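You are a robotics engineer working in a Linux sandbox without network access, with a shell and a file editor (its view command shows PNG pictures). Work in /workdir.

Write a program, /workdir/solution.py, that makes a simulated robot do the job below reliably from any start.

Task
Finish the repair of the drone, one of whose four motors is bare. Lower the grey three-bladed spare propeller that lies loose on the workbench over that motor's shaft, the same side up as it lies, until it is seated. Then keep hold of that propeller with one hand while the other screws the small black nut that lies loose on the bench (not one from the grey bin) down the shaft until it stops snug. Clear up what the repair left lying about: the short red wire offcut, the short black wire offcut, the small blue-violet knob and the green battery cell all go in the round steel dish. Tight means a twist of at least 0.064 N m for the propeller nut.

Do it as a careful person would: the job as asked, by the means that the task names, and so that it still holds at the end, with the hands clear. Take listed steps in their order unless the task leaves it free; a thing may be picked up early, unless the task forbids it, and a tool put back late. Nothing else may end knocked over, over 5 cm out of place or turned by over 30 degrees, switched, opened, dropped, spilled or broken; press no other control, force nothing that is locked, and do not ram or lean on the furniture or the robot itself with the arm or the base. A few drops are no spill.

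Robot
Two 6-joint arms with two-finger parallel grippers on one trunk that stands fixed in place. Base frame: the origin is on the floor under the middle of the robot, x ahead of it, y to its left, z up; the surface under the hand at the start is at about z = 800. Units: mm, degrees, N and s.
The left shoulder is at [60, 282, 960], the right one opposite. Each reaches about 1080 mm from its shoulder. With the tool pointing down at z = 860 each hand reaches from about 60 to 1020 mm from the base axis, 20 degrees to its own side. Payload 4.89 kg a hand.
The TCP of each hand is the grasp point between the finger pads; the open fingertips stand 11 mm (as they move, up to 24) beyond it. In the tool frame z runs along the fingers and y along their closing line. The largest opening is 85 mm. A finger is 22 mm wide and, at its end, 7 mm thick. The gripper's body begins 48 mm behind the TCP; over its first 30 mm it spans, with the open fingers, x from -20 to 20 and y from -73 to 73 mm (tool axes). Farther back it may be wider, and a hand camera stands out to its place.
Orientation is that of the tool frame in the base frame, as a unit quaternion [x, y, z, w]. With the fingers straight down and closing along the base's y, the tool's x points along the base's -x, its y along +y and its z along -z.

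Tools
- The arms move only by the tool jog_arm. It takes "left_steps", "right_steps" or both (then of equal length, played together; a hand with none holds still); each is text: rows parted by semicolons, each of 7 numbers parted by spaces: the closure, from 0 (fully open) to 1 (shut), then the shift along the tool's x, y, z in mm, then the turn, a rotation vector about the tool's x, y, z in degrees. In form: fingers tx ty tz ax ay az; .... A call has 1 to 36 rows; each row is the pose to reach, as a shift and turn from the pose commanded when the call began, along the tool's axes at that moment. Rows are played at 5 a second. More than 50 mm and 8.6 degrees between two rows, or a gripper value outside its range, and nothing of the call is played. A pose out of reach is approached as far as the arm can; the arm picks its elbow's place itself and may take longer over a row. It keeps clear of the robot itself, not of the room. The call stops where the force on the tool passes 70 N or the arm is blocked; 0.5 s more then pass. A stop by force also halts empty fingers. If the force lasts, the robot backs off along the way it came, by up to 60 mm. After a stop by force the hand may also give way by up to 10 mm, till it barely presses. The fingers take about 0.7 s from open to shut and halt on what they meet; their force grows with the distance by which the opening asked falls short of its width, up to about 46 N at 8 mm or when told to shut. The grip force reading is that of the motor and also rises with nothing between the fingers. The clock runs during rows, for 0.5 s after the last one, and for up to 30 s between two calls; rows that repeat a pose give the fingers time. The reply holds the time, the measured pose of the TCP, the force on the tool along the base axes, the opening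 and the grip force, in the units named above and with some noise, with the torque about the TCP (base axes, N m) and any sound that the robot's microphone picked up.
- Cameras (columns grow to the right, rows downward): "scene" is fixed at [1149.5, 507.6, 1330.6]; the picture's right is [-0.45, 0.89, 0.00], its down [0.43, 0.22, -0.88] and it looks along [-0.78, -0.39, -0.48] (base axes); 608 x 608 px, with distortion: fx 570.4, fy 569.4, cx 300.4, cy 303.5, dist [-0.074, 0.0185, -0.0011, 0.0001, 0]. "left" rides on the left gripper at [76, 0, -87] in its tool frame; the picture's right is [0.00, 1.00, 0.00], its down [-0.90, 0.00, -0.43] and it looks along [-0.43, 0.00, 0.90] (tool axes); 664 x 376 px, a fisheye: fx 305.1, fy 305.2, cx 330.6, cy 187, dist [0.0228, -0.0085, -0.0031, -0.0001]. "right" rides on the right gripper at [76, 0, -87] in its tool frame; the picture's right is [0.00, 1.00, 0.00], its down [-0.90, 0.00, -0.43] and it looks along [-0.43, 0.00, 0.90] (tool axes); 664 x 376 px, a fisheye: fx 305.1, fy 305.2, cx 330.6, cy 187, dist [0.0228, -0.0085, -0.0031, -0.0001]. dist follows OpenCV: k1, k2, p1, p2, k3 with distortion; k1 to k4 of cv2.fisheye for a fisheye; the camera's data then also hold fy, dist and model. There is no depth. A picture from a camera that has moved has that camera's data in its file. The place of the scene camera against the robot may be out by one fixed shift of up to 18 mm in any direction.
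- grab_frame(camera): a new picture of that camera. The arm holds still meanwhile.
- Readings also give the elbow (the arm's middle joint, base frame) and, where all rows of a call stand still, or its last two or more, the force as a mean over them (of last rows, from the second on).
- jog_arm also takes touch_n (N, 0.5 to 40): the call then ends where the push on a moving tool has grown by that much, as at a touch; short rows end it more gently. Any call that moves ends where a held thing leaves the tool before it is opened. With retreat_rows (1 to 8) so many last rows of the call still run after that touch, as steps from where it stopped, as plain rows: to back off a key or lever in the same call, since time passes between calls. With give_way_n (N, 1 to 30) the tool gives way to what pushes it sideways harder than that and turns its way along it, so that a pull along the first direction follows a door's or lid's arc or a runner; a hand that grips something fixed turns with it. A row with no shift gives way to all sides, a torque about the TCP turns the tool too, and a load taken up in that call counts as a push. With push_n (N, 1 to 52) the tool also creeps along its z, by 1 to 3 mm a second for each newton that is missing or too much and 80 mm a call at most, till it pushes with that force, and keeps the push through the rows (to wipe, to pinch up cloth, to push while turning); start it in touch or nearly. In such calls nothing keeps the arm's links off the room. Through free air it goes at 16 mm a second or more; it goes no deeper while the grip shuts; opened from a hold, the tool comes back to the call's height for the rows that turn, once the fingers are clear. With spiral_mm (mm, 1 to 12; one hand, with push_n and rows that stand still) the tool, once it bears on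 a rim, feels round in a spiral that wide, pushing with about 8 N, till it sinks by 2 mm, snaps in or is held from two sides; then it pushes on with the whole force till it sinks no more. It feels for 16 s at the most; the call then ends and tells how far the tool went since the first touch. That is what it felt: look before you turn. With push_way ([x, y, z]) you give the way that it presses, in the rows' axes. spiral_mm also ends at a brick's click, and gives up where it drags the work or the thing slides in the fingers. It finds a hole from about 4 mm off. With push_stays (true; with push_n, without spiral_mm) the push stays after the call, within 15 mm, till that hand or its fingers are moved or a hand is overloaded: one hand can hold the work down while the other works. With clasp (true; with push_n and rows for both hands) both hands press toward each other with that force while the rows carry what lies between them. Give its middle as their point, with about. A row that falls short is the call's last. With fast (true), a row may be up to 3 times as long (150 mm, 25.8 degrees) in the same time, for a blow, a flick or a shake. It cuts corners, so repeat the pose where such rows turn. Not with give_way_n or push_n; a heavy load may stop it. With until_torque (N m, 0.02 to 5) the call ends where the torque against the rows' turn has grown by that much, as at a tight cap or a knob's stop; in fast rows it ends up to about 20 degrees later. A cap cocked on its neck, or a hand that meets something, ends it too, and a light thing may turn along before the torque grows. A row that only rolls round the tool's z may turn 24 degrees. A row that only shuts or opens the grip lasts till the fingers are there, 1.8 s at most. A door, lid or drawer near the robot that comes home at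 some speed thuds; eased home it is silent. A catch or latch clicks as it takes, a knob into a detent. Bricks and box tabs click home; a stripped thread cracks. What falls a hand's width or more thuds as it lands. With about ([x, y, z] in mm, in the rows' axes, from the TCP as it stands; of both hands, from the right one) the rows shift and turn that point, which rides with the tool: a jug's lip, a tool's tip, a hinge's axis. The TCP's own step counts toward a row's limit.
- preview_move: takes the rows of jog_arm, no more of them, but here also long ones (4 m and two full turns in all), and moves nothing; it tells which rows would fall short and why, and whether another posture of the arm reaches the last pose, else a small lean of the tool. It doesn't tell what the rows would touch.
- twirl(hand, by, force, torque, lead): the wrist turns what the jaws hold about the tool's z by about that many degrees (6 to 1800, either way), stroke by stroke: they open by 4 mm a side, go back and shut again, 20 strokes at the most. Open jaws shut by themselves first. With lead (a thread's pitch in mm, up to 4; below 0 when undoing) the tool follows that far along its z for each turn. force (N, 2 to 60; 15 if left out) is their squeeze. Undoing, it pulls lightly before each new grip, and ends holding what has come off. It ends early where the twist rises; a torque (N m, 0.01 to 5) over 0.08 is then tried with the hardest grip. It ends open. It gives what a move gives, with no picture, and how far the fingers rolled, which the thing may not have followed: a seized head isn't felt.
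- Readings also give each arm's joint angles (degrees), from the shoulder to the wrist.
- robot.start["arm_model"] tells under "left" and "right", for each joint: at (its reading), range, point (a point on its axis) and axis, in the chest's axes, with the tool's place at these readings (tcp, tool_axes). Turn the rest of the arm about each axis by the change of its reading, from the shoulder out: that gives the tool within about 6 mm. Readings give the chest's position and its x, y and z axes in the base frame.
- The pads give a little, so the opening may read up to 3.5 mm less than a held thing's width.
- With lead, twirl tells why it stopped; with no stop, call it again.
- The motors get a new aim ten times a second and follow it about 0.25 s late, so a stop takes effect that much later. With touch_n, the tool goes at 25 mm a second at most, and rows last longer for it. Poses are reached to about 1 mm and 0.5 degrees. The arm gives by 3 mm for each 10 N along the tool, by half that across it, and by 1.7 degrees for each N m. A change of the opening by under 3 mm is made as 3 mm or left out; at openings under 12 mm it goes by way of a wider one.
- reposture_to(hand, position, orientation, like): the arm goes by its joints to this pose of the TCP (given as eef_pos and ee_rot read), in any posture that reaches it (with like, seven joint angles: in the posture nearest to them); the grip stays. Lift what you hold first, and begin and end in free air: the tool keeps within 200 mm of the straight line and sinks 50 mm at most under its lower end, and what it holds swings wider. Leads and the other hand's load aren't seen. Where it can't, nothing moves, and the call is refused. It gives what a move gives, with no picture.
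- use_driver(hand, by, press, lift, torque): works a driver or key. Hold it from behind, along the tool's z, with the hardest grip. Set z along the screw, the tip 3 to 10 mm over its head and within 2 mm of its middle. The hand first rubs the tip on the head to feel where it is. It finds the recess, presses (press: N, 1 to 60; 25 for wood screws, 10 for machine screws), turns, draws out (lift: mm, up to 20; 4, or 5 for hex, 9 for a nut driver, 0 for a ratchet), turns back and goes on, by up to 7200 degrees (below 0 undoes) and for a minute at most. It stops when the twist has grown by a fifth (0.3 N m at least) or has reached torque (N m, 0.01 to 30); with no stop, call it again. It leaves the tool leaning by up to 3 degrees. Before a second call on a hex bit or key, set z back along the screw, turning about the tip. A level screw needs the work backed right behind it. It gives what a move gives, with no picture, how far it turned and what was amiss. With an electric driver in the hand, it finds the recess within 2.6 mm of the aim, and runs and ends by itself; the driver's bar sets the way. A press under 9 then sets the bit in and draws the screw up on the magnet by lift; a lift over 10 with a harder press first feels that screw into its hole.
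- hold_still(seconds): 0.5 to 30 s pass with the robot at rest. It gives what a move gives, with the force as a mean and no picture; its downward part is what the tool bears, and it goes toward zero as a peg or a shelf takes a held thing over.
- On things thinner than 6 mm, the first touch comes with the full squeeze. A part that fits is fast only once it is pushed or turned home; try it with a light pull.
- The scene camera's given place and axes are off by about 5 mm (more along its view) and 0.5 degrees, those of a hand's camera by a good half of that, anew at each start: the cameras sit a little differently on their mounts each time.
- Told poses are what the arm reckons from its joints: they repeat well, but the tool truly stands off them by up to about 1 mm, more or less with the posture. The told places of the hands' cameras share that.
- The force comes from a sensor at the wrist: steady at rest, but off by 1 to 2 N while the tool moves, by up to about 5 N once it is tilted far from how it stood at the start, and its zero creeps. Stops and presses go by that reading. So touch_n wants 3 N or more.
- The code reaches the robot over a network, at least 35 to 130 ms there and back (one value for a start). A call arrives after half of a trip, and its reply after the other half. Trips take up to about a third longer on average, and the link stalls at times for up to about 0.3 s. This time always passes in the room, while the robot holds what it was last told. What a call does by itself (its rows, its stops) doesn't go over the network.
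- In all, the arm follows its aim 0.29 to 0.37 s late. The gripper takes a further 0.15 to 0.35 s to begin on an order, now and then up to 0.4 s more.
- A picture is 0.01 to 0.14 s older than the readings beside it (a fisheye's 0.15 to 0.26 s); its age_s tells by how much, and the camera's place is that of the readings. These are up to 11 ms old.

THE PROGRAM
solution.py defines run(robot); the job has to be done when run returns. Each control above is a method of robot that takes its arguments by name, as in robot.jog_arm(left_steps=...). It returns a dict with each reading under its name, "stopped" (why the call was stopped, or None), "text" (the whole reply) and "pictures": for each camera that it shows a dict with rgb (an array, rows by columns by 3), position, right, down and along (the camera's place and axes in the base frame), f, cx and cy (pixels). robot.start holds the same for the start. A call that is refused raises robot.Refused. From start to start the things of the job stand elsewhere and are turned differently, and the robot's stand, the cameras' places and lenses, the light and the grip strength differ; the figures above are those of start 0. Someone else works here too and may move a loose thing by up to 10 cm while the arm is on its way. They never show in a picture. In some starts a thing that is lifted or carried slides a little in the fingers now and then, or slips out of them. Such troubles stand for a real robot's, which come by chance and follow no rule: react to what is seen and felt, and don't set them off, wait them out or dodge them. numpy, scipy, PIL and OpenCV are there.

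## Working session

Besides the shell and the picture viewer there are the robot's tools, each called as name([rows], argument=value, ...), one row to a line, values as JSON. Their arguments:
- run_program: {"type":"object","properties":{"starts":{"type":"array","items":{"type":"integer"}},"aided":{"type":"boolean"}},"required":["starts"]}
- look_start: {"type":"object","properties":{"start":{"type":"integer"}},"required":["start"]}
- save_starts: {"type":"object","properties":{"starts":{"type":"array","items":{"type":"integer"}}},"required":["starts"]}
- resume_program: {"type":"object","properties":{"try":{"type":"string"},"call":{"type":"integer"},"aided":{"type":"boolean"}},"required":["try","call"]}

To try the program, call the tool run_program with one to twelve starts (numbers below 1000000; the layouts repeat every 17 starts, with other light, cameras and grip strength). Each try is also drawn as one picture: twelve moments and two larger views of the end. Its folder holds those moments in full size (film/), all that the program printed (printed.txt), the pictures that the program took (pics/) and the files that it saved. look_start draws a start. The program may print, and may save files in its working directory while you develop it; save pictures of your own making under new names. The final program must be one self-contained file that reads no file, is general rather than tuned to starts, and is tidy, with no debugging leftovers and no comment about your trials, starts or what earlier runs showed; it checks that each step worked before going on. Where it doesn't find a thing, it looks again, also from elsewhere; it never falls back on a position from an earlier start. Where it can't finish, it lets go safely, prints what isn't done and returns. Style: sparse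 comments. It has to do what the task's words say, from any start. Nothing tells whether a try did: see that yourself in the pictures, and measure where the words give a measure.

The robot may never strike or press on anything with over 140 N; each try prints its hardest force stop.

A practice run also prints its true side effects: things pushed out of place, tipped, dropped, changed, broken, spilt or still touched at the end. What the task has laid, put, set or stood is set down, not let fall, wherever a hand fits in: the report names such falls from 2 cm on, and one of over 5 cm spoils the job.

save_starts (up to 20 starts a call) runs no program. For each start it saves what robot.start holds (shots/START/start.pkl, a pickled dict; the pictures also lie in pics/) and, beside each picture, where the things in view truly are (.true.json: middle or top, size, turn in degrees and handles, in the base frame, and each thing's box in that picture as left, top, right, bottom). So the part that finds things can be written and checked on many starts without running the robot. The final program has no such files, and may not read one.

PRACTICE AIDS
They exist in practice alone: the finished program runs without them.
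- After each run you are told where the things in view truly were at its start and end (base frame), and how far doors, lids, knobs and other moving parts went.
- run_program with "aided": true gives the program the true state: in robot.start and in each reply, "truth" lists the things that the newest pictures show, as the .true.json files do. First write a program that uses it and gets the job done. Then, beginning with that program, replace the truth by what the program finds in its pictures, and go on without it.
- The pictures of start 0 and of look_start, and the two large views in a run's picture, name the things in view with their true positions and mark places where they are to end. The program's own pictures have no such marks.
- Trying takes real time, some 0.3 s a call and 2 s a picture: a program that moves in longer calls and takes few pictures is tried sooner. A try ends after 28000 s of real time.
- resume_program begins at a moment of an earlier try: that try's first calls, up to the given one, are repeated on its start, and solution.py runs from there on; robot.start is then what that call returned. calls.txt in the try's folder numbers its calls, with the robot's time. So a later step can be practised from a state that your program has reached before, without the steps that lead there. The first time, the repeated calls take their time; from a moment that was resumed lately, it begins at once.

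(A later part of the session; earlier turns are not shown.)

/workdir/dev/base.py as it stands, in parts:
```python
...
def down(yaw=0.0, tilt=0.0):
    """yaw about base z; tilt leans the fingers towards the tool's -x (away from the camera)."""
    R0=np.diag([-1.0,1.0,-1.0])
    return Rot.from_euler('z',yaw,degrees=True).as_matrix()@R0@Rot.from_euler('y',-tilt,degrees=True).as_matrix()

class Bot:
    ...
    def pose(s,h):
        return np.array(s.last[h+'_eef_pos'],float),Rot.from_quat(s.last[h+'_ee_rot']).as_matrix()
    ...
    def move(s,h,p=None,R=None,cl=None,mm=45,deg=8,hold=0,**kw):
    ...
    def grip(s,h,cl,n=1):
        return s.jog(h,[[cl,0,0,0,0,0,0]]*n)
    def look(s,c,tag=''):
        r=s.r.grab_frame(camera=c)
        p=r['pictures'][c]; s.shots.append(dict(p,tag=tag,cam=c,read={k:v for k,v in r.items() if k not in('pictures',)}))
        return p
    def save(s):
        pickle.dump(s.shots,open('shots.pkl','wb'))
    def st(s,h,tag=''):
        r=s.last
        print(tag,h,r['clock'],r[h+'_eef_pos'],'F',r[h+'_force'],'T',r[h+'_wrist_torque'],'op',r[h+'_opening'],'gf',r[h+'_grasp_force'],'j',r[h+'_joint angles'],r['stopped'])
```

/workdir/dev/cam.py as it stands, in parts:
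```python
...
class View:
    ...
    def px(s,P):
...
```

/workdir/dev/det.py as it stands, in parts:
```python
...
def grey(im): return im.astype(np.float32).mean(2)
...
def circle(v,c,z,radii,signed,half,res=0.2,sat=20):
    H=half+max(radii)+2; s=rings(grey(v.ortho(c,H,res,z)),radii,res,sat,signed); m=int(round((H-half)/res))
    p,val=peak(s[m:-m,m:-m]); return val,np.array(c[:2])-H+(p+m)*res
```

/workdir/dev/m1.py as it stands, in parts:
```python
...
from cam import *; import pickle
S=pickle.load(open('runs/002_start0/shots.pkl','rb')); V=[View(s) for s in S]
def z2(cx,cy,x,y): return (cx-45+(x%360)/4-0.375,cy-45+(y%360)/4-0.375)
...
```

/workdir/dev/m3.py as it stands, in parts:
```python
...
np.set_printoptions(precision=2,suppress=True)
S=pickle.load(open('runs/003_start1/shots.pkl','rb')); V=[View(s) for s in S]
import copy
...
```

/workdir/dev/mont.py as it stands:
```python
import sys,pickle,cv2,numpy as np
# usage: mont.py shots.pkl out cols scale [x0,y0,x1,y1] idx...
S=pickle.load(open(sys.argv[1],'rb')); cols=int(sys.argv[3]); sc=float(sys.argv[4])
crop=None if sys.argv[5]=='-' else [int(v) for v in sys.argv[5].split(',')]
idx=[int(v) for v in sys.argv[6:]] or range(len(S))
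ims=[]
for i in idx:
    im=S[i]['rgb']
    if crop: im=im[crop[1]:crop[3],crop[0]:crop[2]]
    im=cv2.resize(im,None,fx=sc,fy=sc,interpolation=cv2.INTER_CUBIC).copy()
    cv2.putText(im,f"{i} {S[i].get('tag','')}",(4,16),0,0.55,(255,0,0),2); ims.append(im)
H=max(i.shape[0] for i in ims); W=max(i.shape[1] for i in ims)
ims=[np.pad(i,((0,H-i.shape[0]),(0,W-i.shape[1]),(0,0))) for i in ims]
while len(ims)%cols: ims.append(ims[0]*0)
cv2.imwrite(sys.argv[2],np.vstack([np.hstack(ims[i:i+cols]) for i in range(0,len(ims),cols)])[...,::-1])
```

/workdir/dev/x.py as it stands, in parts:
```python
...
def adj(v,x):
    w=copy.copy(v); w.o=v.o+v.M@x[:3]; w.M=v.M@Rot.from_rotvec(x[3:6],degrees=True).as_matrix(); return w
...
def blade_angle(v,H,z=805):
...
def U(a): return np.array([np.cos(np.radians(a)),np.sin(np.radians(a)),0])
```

run_program(starts=[0], aided=true)

```text
start 0: the program ran to its end; ended at 52 s after 40 calls; force stops 0; side effects: none; picture: runs/004_start0/film.png
truly, at the start (base frame, mm): drone motor middle [752.0, 77.0, 859.0], turned to 0.0 degrees (shut 0.0, open 360.0); clockwise spare propeller middle [481.0, 427.0, 805.0], turned -15.0 degrees; lithium cell middle [319.0, -85.0, 809.0], turned 17.0 degrees; steel parts dish middle [481.0, -291.0, 815.0], turned -122.0 degrees; control knob middle [386.0, -76.0, 810.0], turned -37.0 degrees; wire offcut middle [436.0, 1.0, 802.0], turned -35.0 degrees; wire offcut middle [503.0, -39.0, 802.0], turned -57.0 degrees; propeller nut middle [701.0, -110.0, 879.0], turned 180.0 degrees; deep kit box catch middle [635.0, -254.0, 854.0], turned to 90.0 degrees (shut 0.0, open 90.0); anticlockwise propeller middle [692.0, -97.0, 873.0], turned 180.0 degrees; drone motor middle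 [701.0, -110.0, 859.0], turned to -0.0 degrees (shut 0.0, open 360.0); pitch stick middle [688.0, 364.0, 861.0], turned to 0.0 degrees (shut -28.0, open 28.0); joystick module middle [662.0, -294.0, 851.0], turned 67.0 degrees; sensor board middle [681.0, -239.0, 833.0], turned -113.0 degrees; deep kit box catch middle [601.0, -335.0, 854.0], turned to 90.0 degrees (shut 0.0, open 90.0); servo plug middle [616.0, -338.0, 857.0], turned 167.0 degrees
truly, at the end (base frame, mm): drone motor middle [752.0, 77.0, 859.0], turned to 0.0 degrees (shut 0.0, open 360.0); clockwise spare propeller middle [481.0, 428.0, 805.0], turned -12.0 degrees; lithium cell middle [319.0, -85.0, 809.0], turned 17.0 degrees; steel parts dish middle [481.0, -291.0, 815.0], turned -122.0 degrees; control knob middle [386.0, -76.0, 810.0], turned -37.0 degrees; wire offcut middle [436.0, 1.0, 802.0], turned -35.0 degrees; wire offcut middle [503.0, -39.0, 802.0], turned -57.0 degrees; throttle stick middle [676.0, 456.0, 858.0], turned to -28.0 degrees (shut -28.0, open 28.0); glass fuse middle [596.0, 300.0, 802.0], turned -90.0 degrees; radio power switch middle [684.0, 414.0, 846.0], slid to -0.0 (shut 0.0, open 8.0); radio transmitter middle [690.0, 410.0, 821.0], turned -90.0 degrees; pitch stick middle [688.0, 364.0, 861.0], turned to 0.0 degrees (shut -28.0, open 28.0); plastic cell tub middle [585.0, 625.0, 818.0], turned -176.0 degrees; deep kit box catch middle [601.0, -335.0, 854.0], turned to 90.0 degrees (shut 0.0, open 90.0); arming switch middle [721.0, 472.0, 858.0], turned to -0.0 degrees (shut 0.0, open 40.0); lithium cell middle [685.0, 565.0, 813.0], turned -90.0 degrees
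truly, parts that move: drone motor turns from 0 (shut) to 360 (open) degrees: 0 at the start, 0 to 0 on the way, 0 at the end; deep kit box catch turns from 0 (shut) to 90 (open) degrees: 90 at the start, 90 to 90 on the way, 90 at the end; drone motor turns from 0 (shut) to 360 (open) degrees: -0 at the start, -0 to -0 on the way, -0 at the end; pitch stick turns from -28 (shut) to 28 (open) degrees: 0 at the start, 0 to 0 on the way, 0 at the end; deep kit box catch turns from 0 (shut) to 90 (open) degrees: 90 at the start, 90 to 90 on the way, 90 at the end; drone motor turns from 0 (shut) to 360 (open) degrees: 0 at the start, 0 to 0 on the way, 0 at the end; thumb stick turns from -25 (shut) to 25 (open) degrees: -0 at the start, -0 to -0 on the way, -0 at the end; radio power switch slides from 0 (shut) to 8 (open) mm: -0 at the start, -0 to -0 on the way, -0 at the end
T [0.06, 0.1, 0.0] op 37.4 gf 0.0 j [-20.6, 11.0, 0.0, 130.1, 141.1, 90.0, -15.3] None
fine left 32.6 [507.4, 445.3, 830.1] F [0.7, -0.6, 0.4] T [0.09, 0.1, 0.01] op 37.4 gf 0.1 j [-20.6, 11.0, 0.0, 130.1, 141.1, 90.0, -15.3] None
fine left 33.7 [505.8, 445.5, 830.1] F [0.1, -0.5, 0.1] T [0.07, 0.03, 0.01] op 37.4 gf 0.0 j [-20.8, 10.9, 0.0, 130.3, 141.2, 90.0, -16.0] None
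hub 0.5291635 [477.77 442.6 ]
step left 35.1 [506.0, 445.8, 829.0] F [0.3, -0.6, 0.2] T [0.07, 0.05, 0.01] op 37.4 gf 0.0 j [-20.8, 11.0, 0.0, 130.4, 141.4, 90.0, -16.0] None
step left 36.5 [505.9, 445.6, 828.3] F [0.5, -0.7, 0.1] T [0.1, 0.06, 0.0] op 37.4 gf 0.0 j [-20.8, 11.1, 0.0, 130.4, 141.6, 90.0, -16.0] None
step left 37.8 [506.0, 445.7, 827.0] F [0.2, -0.5, 0.1] T [0.06, 0.03, 0.01] op 37.4 gf 0.1 j [-20.8, 11.3, 0.0, 130.4, 141.7, 90.0, -16.0] None
step left 39.1 [505.9, 445.8, 826.1] F [0.3, -0.5, 0.3] T [0.06, 0.04, 0.01] op 37.4 gf 0.1 j [-20.8, 11.4, 0.0, 130.5, 141.9, 90.0, -16.0] None
step left 40.5 [506.0, 445.8, 825.2] F [0.2, 0.3, 0.2] T [-0.04, 0.03, 0.0] op 37.4 gf 0.0 j [-20.8, 11.6, 0.0, 130.5, 142.1, 90.0, -16.0] None
step left 41.8 [506.0, 445.6, 823.9] F [0.2, 0.1, 0.5] T [-0.03, 0.03, -0.01] op 37.4 gf 0.1 j [-20.8, 11.7, 0.0, 130.6, 142.3, 90.0, -16.0] None
step left 43.1 [505.9, 445.7, 823.5] F [0.3, 0.1, 1.3] T [-0.01, 0.09, -0.01] op 37.4 gf 0.0 j [-20.8, 11.8, 0.0, 130.6, 142.4, 90.0, -16.0] None
step left 44.4 [505.9, 445.7, 823.5] F [-1.1, 0.1, 5.5] T [-0.06, 0.02, -0.01] op 37.4 gf 0.1 j [-20.8, 11.8, 0.0, 130.7, 142.5, 90.0, -16.0] None
step left 45.7 [505.9, 445.7, 823.5] F [-1.6, -0.2, 8.3] T [-0.05, 0.05, 0.0] op 37.4 gf 0.3 j [-20.8, 11.8, 0.0, 130.7, 142.5, 90.0, -16.0] None
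ready left 47.8 [507.3, 445.4, 825.3] F [0.5, -0.4, -0.5] T [0.04, 0.07, -0.01] op 37.4 gf 0.1 j [-20.6, 11.7, 0.0, 130.3, 142.0, 90.0, -15.8] None
hub 0.5809237 [477.37 442.65]
grip left 49.9 [508.4, 445.9, 829.8] F [0.6, 0.3, 10.2] T [0.53, 0.19, -0.3] op 11.5 gf 46.2 j [-20.1, 11.3, 0.0, 129.9, 141.5, 91.0, -15.9] None
hub 0.4988639 [482.   447.11]
lift left 51.3 [507.2, 445.8, 855.0] F [0.4, -0.1, -0.9] T [0.01, 0.05, -0.01] op 0.0 gf 36.3 j [-20.7, 7.7, 0.0, 128.8, 136.6, 90.0, -15.9] stopped in row 4 (left hand): the held thing left the tool; the commanded pose is now the measured one
hub 0.29480147 [478.38 438.66]
[{'name': 'clockwise spare propeller', 'centre': [481.0, 428.0, 805.0], 'size': [157.0, 148.0, 10.0], 'yaw': -12.0, 'tilt': 0, 'foot_top_z': [800.0, 810.0]}]
```

```bash
cd /workdir; head -12 runs/004_start0/printed.txt | cut -c1-200; python3 dev/mont.py runs/004_start0/shots.pkl v/a.png 2 1.4 100,20,560,376 5 6
```

```text
cal [np.float64(0.619), np.float64(-0.487), np.float64(0.03), np.float64(0.012), np.float64(0.087), np.float64(0.025), np.float64(751.944), np.float64(76.771), np.float64(884.854)] 0.29331164989596914
hub 0.9759947 [477.19 442.74] 5.0
above left 28.1 [507.0, 445.4, 835.2] F [-0.3, -0.3, 0.1] T [0.06, -0.05, 0.0] op 37.4 gf 0.0 j [-20.6, 10.3, 0.0, 129.9, 140.2, 90.0, -15.8] None
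[507.08 445.35   0.  ]
fine left 29.2 [507.4, 445.3, 830.0] F [0.5, -0.5, -0.1] T [0.08, 0.06, 0.0] op 37.4 gf 0.0 j [-20.6, 11.0, 0.0, 130.1, 141.1, 90.0, -15.8] None
fine left 30.4 [507.4, 445.3, 830.1] F [0.7, -0.8, 0.0] T [0.12, 0.1, 0.0] op 37.4 gf 0.2 j [-20.6, 11.0, 0.0, 130.1, 141.1, 90.0, -15.8] None
fine left 31.5 [507.4, 445.3, 830.1] F [0.6, -0.4, 0.4] T [0.06, 0.1, 0.0] op 37.4 gf 0.0 j [-20.6, 11.0, 0.0, 130.1, 141.1, 90.0, -15.3] None
fine left 32.6 [507.4, 445.3, 830.1] F [0.7, -0.6, 0.4] T [0.09, 0.1, 0.01] op 37.4 gf 0.1 j [-20.6, 11.0, 0.0, 130.1, 141.1, 90.0, -15.3] None
fine left 33.7 [505.8, 445.5, 830.1] F [0.1, -0.5, 0.1] T [0.07, 0.03, 0.01] op 37.4 gf 0.0 j [-20.8, 10.9, 0.0, 130.3, 141.2, 90.0, -16.0] None
hub 0.5291635 [477.77 442.6 ]
step left 35.1 [506.0, 445.8, 829.0] F [0.3, -0.6, 0.2] T [0.07, 0.05, 0.01] op 37.4 gf 0.0 j [-20.8, 11.0, 0.0, 130.4, 141.4, 90.0, -16.0] None
step left 36.5 [505.9, 445.6, 828.3] F [0.5, -0.7, 0.1] T [0.1, 0.06, 0.0] op 37.4 gf 0.0 j [-20.8, 11.1, 0.0, 130.4, 141.6, 90.0, -16.0] None
```

View /workdir/v/a.png

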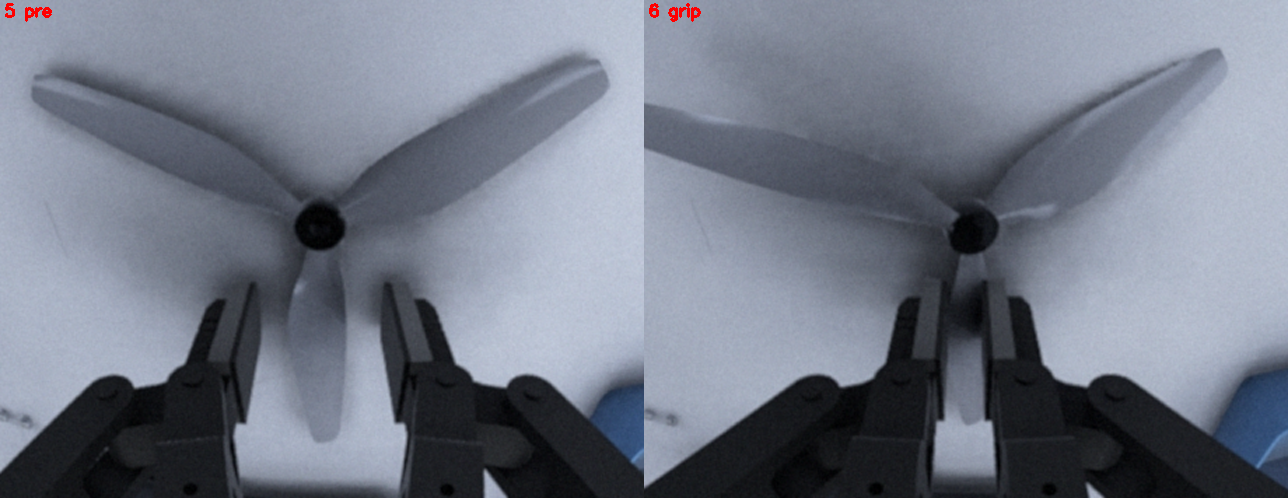

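```bash
cd /workdir; cat > dev/e4.py <<'E'
def tr(b,w='spare'): return [{k:t[k] for k in t if k in('centre','yaw','tilt','foot_top_z','now')} for t in b.shots[-1]['read']['truth'] if w in t['name']]
def run(robot):
    b=Bot(robot); h='left'
    cal=np.array([0.619,-0.487,0.03,0.012,0.087,0.025]); H=np.array([477.19,442.74])
    for r,w in ((72,0),(60,0),(60,11),(48,0)):
        b.move(h,[H[0]+20,H[1],890],down(0),cl=0,hold=1)
        v=adj(View(b.look(h,'prop')),cal); val,H=circle(v,H,808,[6.9,2.4],[0,1],22); a=blade_angle(v,H); print('R',r,w,'hub',val,H,a)
        a=min([(a+120*k+180)%360-180 for k in range(3)],key=abs); G=np.r_[H,0]+r*U(a)
        b.move(h,[G[0],G[1],835],down(a),cl=1-32/85,hold=1)
        b.move(h,[G[0],G[1],825],down(a),hold=1); b.st(h,'ready')
        b.grip(h,1.0-w/85,3); b.st(h,'grip')
        b.look(h,'grip'); print(tr(b))
        b.move(h,b.pose(h)[0]+[0,0,20],mm=10,hold=1); b.st(h,'lift')
        b.look(h,'lift'); print(tr(b))
        b.r.hold_still(seconds=5); b.look(h,'wait'); print(tr(b))
        b.move(h,[G[0],G[1],826],mm=10,hold=1); b.st(h,'down')
        b.grip(h,0.6,2)
    b.save()
E
cat dev/base.py dev/cam.py dev/det.py dev/x.py dev/e4.py > solution.py; grep -n . runs/004_start0/calls.txt | sed -n 14,22p
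```

```text
14:14 24.6 s jog_arm
15:15 25.9 s jog_arm
16:16 26.1 s grab_frame
17:17 28.1 s jog_arm
18:18 29.2 s jog_arm
19:19 30.4 s jog_arm
20:20 31.5 s jog_arm
21:21 32.6 s jog_arm
22:22 33.7 s jog_arm
```

resume_program(try="004_start0", call=17, aided=true)

```text
start 0: the program ran to its end; ended at 100 s after 48 calls; force stops 1, the hardest at 116 N; side effects: none; picture: runs/005_start0/film.png
truly, at the start (base frame, mm): drone motor middle [752.0, 77.0, 859.0], turned to 0.0 degrees (shut 0.0, open 360.0); clockwise spare propeller middle [481.0, 427.0, 805.0], turned -15.0 degrees; lithium cell middle [319.0, -85.0, 809.0], turned 17.0 degrees; steel parts dish middle [481.0, -291.0, 815.0], turned -122.0 degrees; control knob middle [386.0, -76.0, 810.0], turned -37.0 degrees; wire offcut middle [436.0, 1.0, 802.0], turned -35.0 degrees; wire offcut middle [503.0, -39.0, 802.0], turned -57.0 degrees; propeller nut middle [701.0, -110.0, 879.0], turned 180.0 degrees; deep kit box catch middle [635.0, -254.0, 854.0], turned to 90.0 degrees (shut 0.0, open 90.0); anticlockwise propeller middle [692.0, -97.0, 873.0], turned 180.0 degrees; drone motor middle [701.0, -110.0, 859.0], turned to -0.0 degrees (shut 0.0, open 360.0); pitch stick middle [688.0, 364.0, 861.0], turned to 0.0 degrees (shut -28.0, open 28.0); joystick module middle [662.0, -294.0, 851.0], turned 67.0 degrees; sensor board middle [681.0, -239.0, 833.0], turned -113.0 degrees; deep kit box catch middle [601.0, -335.0, 854.0], turned to 90.0 degrees (shut 0.0, open 90.0); servo plug middle [616.0, -338.0, 857.0], turned 167.0 degrees
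truly, at the end (base frame, mm): drone motor middle [752.0, 77.0, 859.0], turned to 0.0 degrees (shut 0.0, open 360.0); clockwise spare propeller middle [479.0, 369.0, 805.0], turned 19.0 degrees; lithium cell middle [319.0, -85.0, 809.0], turned 17.0 degrees; steel parts dish middle [481.0, -291.0, 815.0], turned -122.0 degrees; control knob middle [386.0, -76.0, 810.0], turned -37.0 degrees; wire offcut middle [436.0, 1.0, 802.0], turned -35.0 degrees; wire offcut middle [503.0, -39.0, 802.0], turned -57.0 degrees; glass fuse middle [596.0, 300.0, 802.0], turned -90.0 degrees; radio transmitter middle [690.0, 410.0, 821.0], turned -90.0 degrees; radio power switch middle [684.0, 414.0, 846.0], slid to -0.0 (shut 0.0, open 8.0); throttle stick middle [676.0, 456.0, 858.0], turned to -28.0 degrees (shut -28.0, open 28.0); pitch stick middle [688.0, 364.0, 861.0], turned to 0.0 degrees (shut -28.0, open 28.0); masking tape middle [490.0, 220.0, 812.0], turned 180.0 degrees; deep kit box catch middle [601.0, -335.0, 854.0], turned to 90.0 degrees (shut 0.0, open 90.0); arming switch middle [721.0, 472.0, 858.0], turned to -0.0 degrees (shut 0.0, open 40.0); servo plug middle [616.0, -338.0, 857.0], turned 167.0 degrees
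truly, parts that move: drone motor turns from 0 (shut) to 360 (open) degrees: 0 at the start, 0 to 0 on the way, 0 at the end; deep kit box catch turns from 0 (shut) to 90 (open) degrees: 90 at the start, 90 to 90 on the way, 90 at the end; drone motor turns from 0 (shut) to 360 (open) degrees: -0 at the start, -0 to -0 on the way, -0 at the end; pitch stick turns from -28 (shut) to 28 (open) degrees: 0 at the start, 0 to 0 on the way, 0 at the end; deep kit box catch turns from 0 (shut) to 90 (open) degrees: 90 at the start, 90 to 90 on the way, 90 at the end; drone motor turns from 0 (shut) to 360 (open) degrees: 0 at the start, 0 to 0 on the way, 0 at the end; thumb stick turns from -25 (shut) to 25 (open) degrees: -0 at the start, -0 to -0 on the way, -0 at the end; radio power switch slides from 0 (shut) to 8 (open) mm: -0 at the start, -0 to -0 on the way, -0 at the end
ift left 55.2 [544.8, 432.6, 845.8] F [0.0, -0.4, -0.6] T [0.07, 0.0, -0.01] op 1.8 gf 39.1 j [-17.6, 13.4, 0.0, 123.3, 136.4, 90.0, -6.5] None
[{'centre': [488.0, 417.0, 870.0], 'yaw': 2.0, 'tilt': 72, 'foot_top_z': [788.0, 952.0]}]
[{'centre': [488.0, 417.0, 870.0], 'yaw': 2.0, 'tilt': 72, 'foot_top_z': [788.0, 952.0]}]
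down left 62.5 [545.0, 432.5, 833.2] F [-3.6, -1.7, 20.6] T [0.06, 0.25, 0.06] op 1.8 gf 38.9 j [-17.4, 15.0, 0.0, 123.8, 138.4, 90.1, -6.3] None
R 60 11 hub 0.26137236 [489.   404.24] 19.0
ready left 69.6 [545.7, 424.1, 825.3] F [0.1, 0.5, 0.1] T [-0.06, 0.03, 0.0] op 32.5 gf 0.1 j [-16.4, 15.9, 0.0, 124.5, 140.5, 90.1, 2.6] None
grip left 71.8 [545.6, 424.1, 825.5] F [0.2, 0.2, 0.0] T [-0.02, 0.03, 0.0] op 3.1 gf 0.0 j [-16.4, 15.9, 0.0, 124.3, 140.2, 90.2, 2.7] stopped in row 3 (left hand): the held thing left the tool; the commanded pose is now the measured one
[{'centre': [487.0, 375.0, 827.0], 'yaw': 11.0, 'tilt': 26, 'foot_top_z': [785.0, 869.0]}]
lift left 73.2 [545.5, 424.2, 845.8] F [-0.1, -0.5, -0.5] T [0.06, -0.02, 0.0] op 11.2 gf 0.0 j [-16.4, 13.4, 0.0, 123.4, 136.7, 90.2, 2.7] None
[{'centre': [483.0, 374.0, 805.0], 'yaw': 9.0, 'tilt': 0, 'foot_top_z': [800.0, 810.0]}]
[{'centre': [483.0, 374.0, 805.0], 'yaw': 9.0, 'tilt': 0, 'foot_top_z': [800.0, 810.0]}]
down left 80.5 [546.0, 423.0, 826.3] F [0.0, 0.1, 0.3] T [0.0, 0.01, 0.01] op 11.2 gf 0.1 j [-16.3, 15.8, 0.0, 124.3, 140.1, 90.2, 2.8] None
R 48 0 hub 0.64677095 [473.7  386.93] 30.0
ready left 87.2 [515.1, 411.2, 825.0] F [0.0, -0.2, 0.0] T [0.04, 0.01, 0.0] op 31.8 gf 0.0 j [-16.0, 12.6, 0.0, 129.0, 141.3, 90.0, 14.3] None
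grip left 89.1 [516.1, 411.5, 828.8] F [0.0, -0.4, 9.1] T [0.27, 0.45, -0.26] op 10.8 gf 45.8 j [-15.7, 12.4, 0.0, 128.2, 139.9, 90.7, 14.2] None
[{'centre': [480.0, 379.0, 816.0], 'yaw': 6.0, 'tilt': 17, 'foot_top_z': [788.0, 845.0]}]
lift left 90.5 [515.6, 411.1, 848.7] F [1.1, -0.5, 8.8] T [0.12, 0.16, -0.1] op 2.1 gf 39.3 j [-15.9, 9.7, 0.0, 127.6, 136.8, 90.2, 14.3] None
[{'centre': [483.0, 382.0, 848.0], 'yaw': 17.0, 'tilt': 52, 'foot_top_z': [777.0, 918.0]}]
[{'centre': [483.0, 382.0, 848.0], 'yaw': 17.0, 'tilt': 52, 'foot_top_z': [777.0, 918.0]}]
down left 97.8 [515.7, 410.5, 830.2] F [-1.4, 2.0, 5.6] T [0.03, 0.03, -0.03] op 0.0 gf 37.2 j [-15.9, 12.1, 0.0, 128.3, 139.7, 90.0, 14.5] stopped in row 4 (left hand): the force on the tool passed its limit at 116 N (the readings are from after the stop); the commanded pose is now the measured one
```

```bash
cd /workdir; head -13 runs/005_start0/printed.txt | cut -c1-170; python3 dev/mont.py runs/005_start0/shots.pkl v/a.png 3 1.0 100,20,560,376 1 2 3 5 6 9
```

```text
R 72 0 hub 0.8463654 [477.45 442.55] 5.0
ready left 33.3 [548.6, 448.3, 825.5] F [0.1, -0.3, 0.0] T [0.05, 0.01, 0.0] op 32.5 gf 0.0 j [-19.1, 16.3, 0.0, 123.7, 139.9, 90.1, -13.9] None
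grip left 35.9 [549.9, 448.2, 830.5] F [1.9, -2.1, 12.0] T [0.31, 0.3, -0.22] op 6.6 gf 44.4 j [-18.8, 15.9, 0.0, 123.1, 138.9, 90.7, -14.5] None
[{'centre': [482.0, 433.0, 826.0], 'yaw': -17.0, 'tilt': 27, 'foot_top_z': [784.0, 868.0]}]
lift left 37.3 [548.9, 448.1, 845.4] F [-0.2, -0.1, -0.8] T [0.01, -0.04, 0.0] op 1.8 gf 38.3 j [-19.2, 14.0, 0.0, 122.7, 136.6, 90.0, -14.2] None
[{'centre': [489.0, 436.0, 860.0], 'yaw': -4.0, 'tilt': 68, 'foot_top_z': [781.0, 938.0]}]
[{'centre': [489.0, 437.0, 860.0], 'yaw': -4.0, 'tilt': 68, 'foot_top_z': [781.0, 939.0]}]
down left 44.5 [549.3, 447.9, 839.8] F [-6.5, -6.6, 35.3] T [-0.05, 0.54, 0.11] op 1.8 gf 38.7 j [-19.1, 14.9, 0.0, 122.6, 137.0, 90.1, -14.0] None
R 60 0 hub 0.2602548 [486.06 421.18] 11.0
ready left 51.7 [545.2, 432.1, 825.3] F [0.6, 0.0, 0.3] T [0.0, 0.1, -0.01] op 32.5 gf 0.1 j [-17.5, 15.9, 0.0, 124.2, 139.9, 90.0, -6.4] None
grip left 53.8 [545.8, 433.3, 828.9] F [2.4, 1.6, 8.2] T [0.38, 0.52, -0.41] op 7.7 gf 45.0 j [-17.2, 15.8, 0.0, 123.5, 138.6, 90.8, -6.8] None
[{'centre': [481.0, 411.0, 835.0], 'yaw': -10.0, 'tilt': 37, 'foot_top_z': [781.0, 890.0]}]
lift left 55.2 [544.8, 432.6, 845.8] F [0.0, -0.4, -0.6] T [0.07, 0.0, -0.01] op 1.8 gf 39.1 j [-17.6, 13.4, 0.0, 123.3, 136.4, 90.0, -6.5] None
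```

View /workdir/v/a.png

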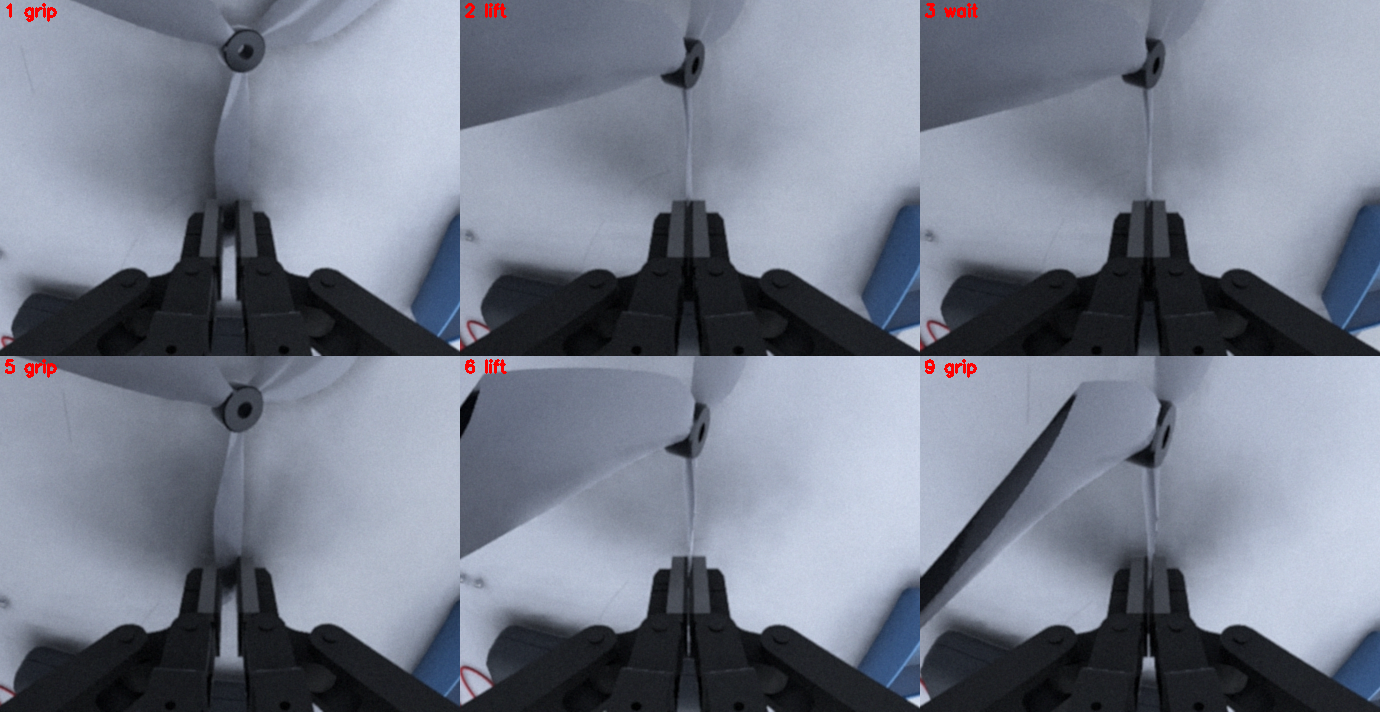

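```bash
cd /workdir; cat > dev/m4.py <<'E'
import sys,pickle
from scipy.spatial.transform import Rotation as Rot
for f in ('cam','det','x'): exec(open(f'dev/{f}.py').read())
sets=[]
cal=np.array([0.619,-0.487,0.03,0.012,0.087,0.025])
S=pickle.load(open('runs/002_start0/shots.pkl','rb')); S4=pickle.load(open('runs/004_start0/shots.pkl','rb'))
for s in S[:3]+S4[3:6]: sets.append((adj(View(s),cal),[477.4,442.6],5.0))
S=pickle.load(open('runs/003_start1/shots.pkl','rb'))
for s in S[14:17]:
    v=adj(View(s),np.array([-0.02,1.98,-0.11,-0.08,-0.03,-0.02])); sets.append((v,[529.4,390.7],None))
a1=np.median([blade_angle(v,H) for v,H,a in sets[6:]]); print(a1)
ss=np.arange(-12,12.01,0.1); zz=np.arange(812,798-.01,-0.1); Sg,Zg=np.meshgrid(ss,zz)
tiles=[]
rs=[8,10,13,16,20,25,30,40,50,60,70,80]
acc={r:0 for r in rs}
for v,H,a in sets:
    a=a1 if a is None else a
    H=circle(v,H,808,[6.9,2.4],[0,1],1.5)[1]
    g=cv2.GaussianBlur(grey(v.rgb),(0,0),0.6); gy,gx=np.gradient(g); m=np.hypot(gx,gy); m=(m/(m+6)).astype(np.float32)
    for k in range(3):
        u=U(a+120*k); w=U(a+120*k+90)
        for r in rs:
            P=np.r_[H,0]+r*u+Sg[...,None]*w+Zg[...,None]*np.array([0,0,1.]); uv=v.px(P).astype(np.float32)
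            acc[r]=acc[r]+cv2.remap(m,uv[...,0],uv[...,1],cv2.INTER_LINEAR)
for r in rs:
    A=acc[r]; out=[]
    for sl in (Sg<-0.5,Sg>0.5):
        i=np.argmax(np.where(sl,A,0)); out.append((round(Sg.flat[i],1),round(Zg.flat[i],1)))
    print(r,[tuple(map(float,o)) for o in out])
    t=cv2.applyColorMap((255*(A-A.min())/(A.max()-A.min())).astype(np.uint8),cv2.COLORMAP_JET); cv2.putText(t,str(r),(3,15),0,0.5,(255,255,255),2); tiles.append(t)
cv2.imwrite('v/a.png',np.vstack([np.hstack(tiles[i:i+4]) for i in (0,4,8)]))
E
python3 dev/m4.py
```

```text
103.0
8 [(-3.8, 807.8), (1.2, 807.1)]
10 [(-4.3, 808.3), (3.6, 801.3)]
13 [(-5.5, 809.5), (4.7, 802.2)]
16 [(-6.6, 809.9), (5.6, 801.2)]
20 [(-7.9, 810.5), (6.5, 801.6)]
25 [(-9.1, 811.0), (7.3, 801.7)]
30 [(-10.0, 811.0), (7.7, 801.7)]
40 [(-9.7, 810.6), (8.3, 802.5)]
50 [(-8.6, 810.3), (8.2, 803.8)]
60 [(-7.6, 810.0), (8.2, 804.2)]
70 [(-6.2, 809.8), (8.5, 801.8)]
80 [(-4.8, 809.7), (7.1, 806.3)]
```

View /workdir/v/a.png

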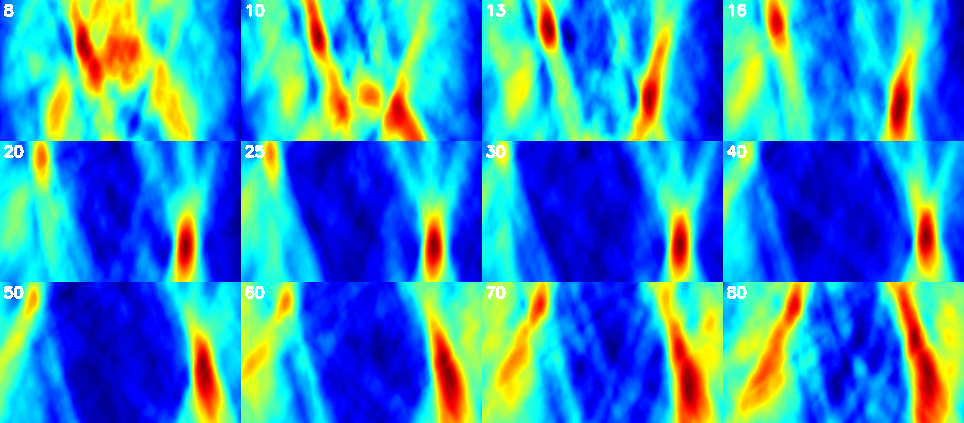

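```bash
cd /workdir; cat > dev/m5.py <<'E'
import numpy as np
T=np.array([[6.5,-3.2,806.7,2.5,801.2],[8,-3.8,807,2.9,801],[10,-4.3,807.5,3.6,800.7],[13,-5.5,808.5,4.7,800.7],[16,-6.6,809,5.6,800.5],[20,-7.9,809.6,6.5,800.7],[25,-9.1,810,7.3,800.8],[30,-10,810,7.7,800.9],[40,-9.7,809.7,8.3,801.6]])
r=np.arange(6.5,36,0.7); f=np.linspace(0,1,12)[:,None]
I=lambda k:np.interp(r,T[:,0],T[:,k])
s=I(1)*(1-f)+I(3)*f; z=I(2)*(1-f)+I(4)*f+1.0*np.sin(np.pi*f)-800
B=np.stack([r+0*s,s,z],-1).reshape(-1,3)
def rz(a): a=np.radians(a); return np.array([[np.cos(a),-np.sin(a),0],[np.sin(a),np.cos(a),0],[0,0,1]])
P0=np.vstack([B@rz(120*k).T for k in range(3)])
for tau in (0,10,20,30,40,45,50,60,70):
  t=np.radians(tau); ex=np.array([np.cos(t),np.sin(t)]); ez=np.array([-np.sin(t),np.cos(t)])
  res=[]
  for psi in np.arange(-60,60,3):
    P=P0@rz(psi).T
    dy=np.maximum(np.maximum(6.75-abs(P[:,1]),abs(P[:,1])-19),0)
    for tc in np.arange(-6,6,0.5):
      for zc in (1.0,):
        q=P[:,[0,2]]-[tc,zc]; u=q@ex; w=q@ez
        du=np.maximum(-u,u-22); dw=-w
        d=np.sqrt(np.maximum(du,0)**2+np.maximum(dw,0)**2+dy**2); ins=(du<0)&(dw<0)&(dy==0)
        d=np.where(ins,np.maximum(np.maximum(du,dw),6.75-abs(P[:,1])),d).min()
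        zz=np.arange(0,7.5,0.1); q=np.stack([0*zz-tc,zz-zc],-1); dep=np.minimum(q@ex,q@ez)
        res.append((min(d,dep.max()/2),d,dep.max(),(dep>0).sum()*.1,psi,tc))
  res.sort(reverse=True); print(tau,[tuple(np.round(x,1).tolist()) for x in res[:2]])
E
python3 dev/m5.py
```

```text
0 [(-0.2, -0.2, 1.0, 6.4, 3.0, -1.0), (-0.2, -0.2, 0.5, 6.4, 3.0, -0.5)]
10 [(0.3, 0.7, 0.6, 3.6, 6.0, 0.5), (0.3, 0.5, 0.6, 3.6, 9.0, 0.5)]
20 [(0.5, 0.5, 1.2, 3.7, 12.0, 1.0), (0.5, 0.5, 1.2, 3.7, 9.0, 1.0)]
30 [(0.7, 0.9, 1.5, 3.0, 15.0, 2.0), (0.6, 0.6, 1.5, 3.0, 12.0, 2.0)]
40 [(0.8, 0.8, 1.7, 2.3, -39.0, -5.0), (0.8, 0.8, 1.7, 2.3, -36.0, -5.0)]
45 [(0.8, 0.9, 1.7, 2.5, -39.0, -4.0), (0.8, 0.9, 1.7, 2.4, 21.0, 4.0)]
50 [(0.8, 0.8, 1.7, 2.3, 21.0, 5.0), (0.8, 0.8, 1.7, 2.3, 24.0, 5.0)]
60 [(0.7, 0.9, 1.5, 3.0, -45.0, -2.0), (0.6, 0.6, 1.5, 3.0, -48.0, -2.0)]
70 [(0.5, 0.5, 1.2, 3.7, -48.0, -1.0), (0.5, 0.5, 1.2, 3.7, -51.0, -1.0)]
```

```bash
cd /workdir; cat >> dev/x.py <<'E'
def tr(b,w='spare'): return [{k:t[k] for k in t if k in('centre','yaw','tilt','now')} for t in b.shots[-1]['read']['truth'] if w in t['name']]
def hub_truth(b):
    t=tr(b)[0]; return (np.r_[t['centre'][:2],0]-7.5*U(t['yaw'])+14.1*U(t['yaw']+90))[:2],t['yaw']+20
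def hubpose(H,a,tau,psi,tc,zc,tip=24.3):
    yt=a-psi; R=down(yt+180,-tau); c=np.r_[H,800+zc]+tc*U(yt)
    return c+11*R[:,0]-tip*R[:,2],R
E
cat > dev/e5.py <<'E'
def run(robot):
    b=Bot(robot); h='left'
    cal=np.array([0.619,-0.487,0.03,0.012,0.087,0.025]); H=np.array([477.19,442.74])
    b.move(h,[420,420,860],down(0))
    for w in (60,40,25,13,0):
        b.move(h,[420,420,830],down(0),cl=1-w/85,hold=1); b.move(h,[420,420,821.5 if w<50 else 818],mm=3,hold=2); r=b.last; print(w,r['left_eef_pos'][2],r['left_force'][2],r['left_opening'])
    b.move(h,[420,420,860],down(0))
    for tau,psi,tc in ((0,3,-1.5),(20,10,0.5),(30,14,1),(45,21,3),(45,-39,-3)):
        b.move(h,[H[0]+20,H[1],890],down(0),cl=0,hold=1)
        v=adj(View(b.look(h,'prop')),cal); H,a=hub_truth(b); val,H=circle(v,H,808,[6.9,2.4],[0,1],3); a=blade_angle(v,H); print('--',tau,psi,tc,'hub',val,H,a)
        a=min([a+120*k for k in range(-3,3)],key=lambda x:abs(x-psi+180))
        p,R=hubpose(H,a,tau,psi,tc,1.0)
        b.move(h,p+[0,0,20],R,cl=1-26/85,hold=1)
        b.move(h,p,R,mm=5,hold=1); print('err',b.pose(h)[0]-p,b.last['left_force'])
        b.look(h,'pre')
        b.grip(h,1.0,3); b.st(h,'grip')
        b.move(h,b.pose(h)[0]+[0,0,12],mm=6,hold=1); b.st(h,'lift')
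        b.r.hold_still(seconds=3); b.look(h,f'lift {tau} {psi}'); print(tr(b))
        if tr(b)[0]['tilt']<8: b.move(h,p+[0,0,1],mm=6,hold=1)
        b.grip(h,0.6,2); b.move(h,p+[0,0,50])
    b.save()
E
cat dev/base.py dev/cam.py dev/det.py dev/x.py dev/e5.py > solution.py
```

```text
(no output)
```

resume_program(try="004_start0", call=17, aided=true)

```text
start 0: the program ran to its end; ended at 137 s after 72 calls; force stops 0; side effects: none; picture: runs/006_start0/film.png
truly, at the start (base frame, mm): drone motor middle [752.0, 77.0, 859.0], turned to 0.0 degrees (shut 0.0, open 360.0); clockwise spare propeller middle [481.0, 427.0, 805.0], turned -15.0 degrees; lithium cell middle [319.0, -85.0, 809.0], turned 17.0 degrees; steel parts dish middle [481.0, -291.0, 815.0], turned -122.0 degrees; control knob middle [386.0, -76.0, 810.0], turned -37.0 degrees; wire offcut middle [436.0, 1.0, 802.0], turned -35.0 degrees; wire offcut middle [503.0, -39.0, 802.0], turned -57.0 degrees; propeller nut middle [701.0, -110.0, 879.0], turned 180.0 degrees; deep kit box catch middle [635.0, -254.0, 854.0], turned to 90.0 degrees (shut 0.0, open 90.0); anticlockwise propeller middle [692.0, -97.0, 873.0], turned 180.0 degrees; drone motor middle [701.0, -110.0, 859.0], turned to -0.0 degrees (shut 0.0, open 360.0); pitch stick middle [688.0, 364.0, 861.0], turned to 0.0 degrees (shut -28.0, open 28.0); joystick module middle [662.0, -294.0, 851.0], turned 67.0 degrees; sensor board middle [681.0, -239.0, 833.0], turned -113.0 degrees; deep kit box catch middle [601.0, -335.0, 854.0], turned to 90.0 degrees (shut 0.0, open 90.0); servo plug middle [616.0, -338.0, 857.0], turned 167.0 degrees
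truly, at the end (base frame, mm): drone motor middle [752.0, 77.0, 859.0], turned to 0.0 degrees (shut 0.0, open 360.0); clockwise spare propeller middle [478.0, 428.0, 805.0], turned -16.0 degrees; lithium cell middle [319.0, -85.0, 809.0], turned 17.0 degrees; steel parts dish middle [481.0, -291.0, 815.0], turned -122.0 degrees; control knob middle [386.0, -76.0, 810.0], turned -37.0 degrees; wire offcut middle [436.0, 1.0, 802.0], turned -35.0 degrees; wire offcut middle [503.0, -39.0, 802.0], turned -57.0 degrees; throttle stick middle [676.0, 456.0, 858.0], turned to -28.0 degrees (shut -28.0, open 28.0); glass fuse middle [596.0, 300.0, 802.0], turned -90.0 degrees; radio power switch middle [684.0, 414.0, 846.0], slid to -0.0 (shut 0.0, open 8.0); radio transmitter middle [690.0, 410.0, 821.0], turned -90.0 degrees; deep kit box catch middle [601.0, -335.0, 854.0], turned to 90.0 degrees (shut 0.0, open 90.0); pitch stick middle [688.0, 364.0, 861.0], turned to 0.0 degrees (shut -28.0, open 28.0); plastic cell tub middle [585.0, 625.0, 818.0], turned -176.0 degrees; servo plug middle [616.0, -338.0, 857.0], turned 167.0 degrees; masking tape middle [490.0, 220.0, 812.0], turned 180.0 degrees
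truly, parts that move: drone motor turns from 0 (shut) to 360 (open) degrees: 0 at the start, 0 to 0 on the way, 0 at the end; deep kit box catch turns from 0 (shut) to 90 (open) degrees: 90 at the start, 90 to 90 on the way, 90 at the end; drone motor turns from 0 (shut) to 360 (open) degrees: -0 at the start, -0 to -0 on the way, -0 at the end; pitch stick turns from -28 (shut) to 28 (open) degrees: 0 at the start, 0 to 0 on the way, 0 at the end; deep kit box catch turns from 0 (shut) to 90 (open) degrees: 90 at the start, 90 to 90 on the way, 90 at the end; drone motor turns from 0 (shut) to 360 (open) degrees: 0 at the start, 0 to 0 on the way, 0 at the end; throttle stick turns from -28 (shut) to 28 (open) degrees: -28 at the start, -28 to -28 on the way, -28 at the end; radio power switch slides from 0 (shut) to 8 (open) mm: -0 at the start, -0 to -0 on the way, -0 at the end
60 819.2 5.3 60.9
40 823.1 4.6 40.2
25 824.3 6.7 25.5
13 824.7 8.1 13.3
0 824.5 8.2 0.0
-- 0 3 -1.5 hub 0.7078614 [477.47 442.57] 5.0
err [ 0.16 -0.02  0.5 ] [0.1, -0.8, 0.3]
grip left 55.2 [472.6, 450.6, 825.9] F [0.3, -0.9, 0.4] T [0.13, 0.07, -0.01] op 14.0 gf 45.9 j [-23.0, 7.6, 0.0, 135.5, 143.1, 90.3, -81.0] None
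lift left 56.7 [471.9, 451.4, 837.3] F [0.5, -0.2, -0.5] T [0.03, 0.07, -0.01] op 14.0 gf 46.3 j [-23.1, 5.8, 0.0, 135.0, 140.8, 90.3, -81.2] None
[{'centre': [480.0, 426.0, 816.0], 'yaw': -14.0, 'tilt': 0}]
-- 20 10 0.5 hub 0.85438716 [476.97 440.77] 6.0
err [-0.36  0.42 -0.1 ] [1.4, 0.4, 0.0]
grip left 73.6 [475.2, 439.1, 827.6] F [1.4, 0.7, 0.2] T [-0.11, 0.2, -0.07] op 13.3 gf 45.8 j [-27.5, 12.3, 0.0, 125.4, 120.0, 80.3, 27.0] None
lift left 74.9 [475.3, 439.2, 839.1] F [1.0, 1.1, -0.8] T [-0.22, 0.15, -0.05] op 13.3 gf 46.0 j [-27.5, 10.9, 0.0, 124.8, 118.0, 80.3, 27.0] None
[{'centre': [481.0, 426.0, 816.0], 'yaw': -12.0, 'tilt': 1}]
-- 30 14 1 hub 0.75703543 [476.75 441.02] 9.0
err [-0.48 -0.65 -0.04] [1.0, 1.0, 0.3]
grip left 91.4 [477.2, 441.7, 827.7] F [1.3, 1.1, 0.6] T [-0.17, 0.17, -0.07] op 13.3 gf 46.1 j [-29.4, 16.9, 0.0, 119.4, 108.8, 77.6, 22.5] None
lift left 92.7 [477.5, 441.7, 839.7] F [1.4, 1.0, -0.6] T [-0.2, 0.21, -0.09] op 13.3 gf 46.1 j [-29.4, 15.6, 0.0, 118.8, 106.9, 77.6, 22.5] None
[{'centre': [481.0, 426.0, 817.0], 'yaw': -10.0, 'tilt': 0}]
-- 45 21 3 hub 0.77444327 [476.8  441.98] 10.0
err [-0.1  -0.31 -0.56] [2.0, 1.1, 1.8]
grip left 109.7 [480.9, 446.5, 825.5] F [2.3, 1.9, 0.5] T [-0.22, 0.25, -0.13] op 12.9 gf 46.1 j [-30.2, 26.3, 0.0, 108.4, 91.2, 76.9, 13.7] None
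lift left 111.1 [479.7, 447.0, 838.0] F [2.5, 1.4, -1.1] T [-0.3, 0.32, -0.16] op 12.9 gf 46.0 j [-30.3, 25.0, 0.0, 108.1, 89.5, 77.0, 13.6] None
[{'centre': [480.0, 428.0, 817.0], 'yaw': -13.0, 'tilt': 0}]
-- 45 -39 -3 hub 0.9724039 [477.38 442.83] 7.0
err [ 0.29 -0.73  0.64] [2.2, 0.9, 4.4]
grip left 127.7 [489.4, 439.4, 826.3] F [2.1, -0.2, 4.4] T [-0.15, 0.03, 0.2] op 12.9 gf 45.4 j [-10.9, 30.2, 0.0, 101.7, 90.0, 107.3, -18.3] None
lift left 129.0 [489.4, 439.2, 837.9] F [2.1, 1.4, 1.2] T [-0.13, 0.11, 0.19] op 12.9 gf 45.7 j [-10.9, 29.2, 0.0, 101.3, 88.5, 107.3, -18.3] None
[{'centre': [478.0, 427.0, 816.0], 'yaw': -16.0, 'tilt': 0}]
```

```bash
cd /workdir; d=$(ls -d runs/* | tail -1); cut -c1-130 $d/printed.txt; python3 dev/mont.py $d/shots.pkl v/a.png 5 2.0 255,150,405,330 1 4 7 10 13 2 5 8 11 14
```

```text
60 819.2 5.3 60.9
40 823.1 4.6 40.2
25 824.3 6.7 25.5
13 824.7 8.1 13.3
0 824.5 8.2 0.0
-- 0 3 -1.5 hub 0.7078614 [477.47 442.57] 5.0
err [ 0.16 -0.02  0.5 ] [0.1, -0.8, 0.3]
grip left 55.2 [472.6, 450.6, 825.9] F [0.3, -0.9, 0.4] T [0.13, 0.07, -0.01] op 14.0 gf 45.9 j [-23.0, 7.6, 0.0, 135.5, 143.1, 90
lift left 56.7 [471.9, 451.4, 837.3] F [0.5, -0.2, -0.5] T [0.03, 0.07, -0.01] op 14.0 gf 46.3 j [-23.1, 5.8, 0.0, 135.0, 140.8, 9
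[{'centre': [480.0, 426.0, 816.0], 'yaw': -14.0, 'tilt': 0}]
-- 20 10 0.5 hub 0.85438716 [476.97 440.77] 6.0
err [-0.36  0.42 -0.1 ] [1.4, 0.4, 0.0]
grip left 73.6 [475.2, 439.1, 827.6] F [1.4, 0.7, 0.2] T [-0.11, 0.2, -0.07] op 13.3 gf 45.8 j [-27.5, 12.3, 0.0, 125.4, 120.0, 80
lift left 74.9 [475.3, 439.2, 839.1] F [1.0, 1.1, -0.8] T [-0.22, 0.15, -0.05] op 13.3 gf 46.0 j [-27.5, 10.9, 0.0, 124.8, 118.0, 
[{'centre': [481.0, 426.0, 816.0], 'yaw': -12.0, 'tilt': 1}]
-- 30 14 1 hub 0.75703543 [476.75 441.02] 9.0
err [-0.48 -0.65 -0.04] [1.0, 1.0, 0.3]
grip left 91.4 [477.2, 441.7, 827.7] F [1.3, 1.1, 0.6] T [-0.17, 0.17, -0.07] op 13.3 gf 46.1 j [-29.4, 16.9, 0.0, 119.4, 108.8, 7
lift left 92.7 [477.5, 441.7, 839.7] F [1.4, 1.0, -0.6] T [-0.2, 0.21, -0.09] op 13.3 gf 46.1 j [-29.4, 15.6, 0.0, 118.8, 106.9, 7
[{'centre': [481.0, 426.0, 817.0], 'yaw': -10.0, 'tilt': 0}]
-- 45 21 3 hub 0.77444327 [476.8  441.98] 10.0
err [-0.1  -0.31 -0.56] [2.0, 1.1, 1.8]
grip left 109.7 [480.9, 446.5, 825.5] F [2.3, 1.9, 0.5] T [-0.22, 0.25, -0.13] op 12.9 gf 46.1 j [-30.2, 26.3, 0.0, 108.4, 91.2, 7
lift left 111.1 [479.7, 447.0, 838.0] F [2.5, 1.4, -1.1] T [-0.3, 0.32, -0.16] op 12.9 gf 46.0 j [-30.3, 25.0, 0.0, 108.1, 89.5, 7
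[{'centre': [480.0, 428.0, 817.0], 'yaw': -13.0, 'tilt': 0}]
-- 45 -39 -3 hub 0.9724039 [477.38 442.83] 7.0
err [ 0.29 -0.73  0.64] [2.2, 0.9, 4.4]
grip left 127.7 [489.4, 439.4, 826.3] F [2.1, -0.2, 4.4] T [-0.15, 0.03, 0.2] op 12.9 gf 45.4 j [-10.9, 30.2, 0.0, 101.7, 90.0, 10
lift left 129.0 [489.4, 439.2, 837.9] F [2.1, 1.4, 1.2] T [-0.13, 0.11, 0.19] op 12.9 gf 45.7 j [-10.9, 29.2, 0.0, 101.3, 88.5, 10
[{'centre': [478.0, 427.0, 816.0], 'yaw': -16.0, 'tilt': 0}]
```

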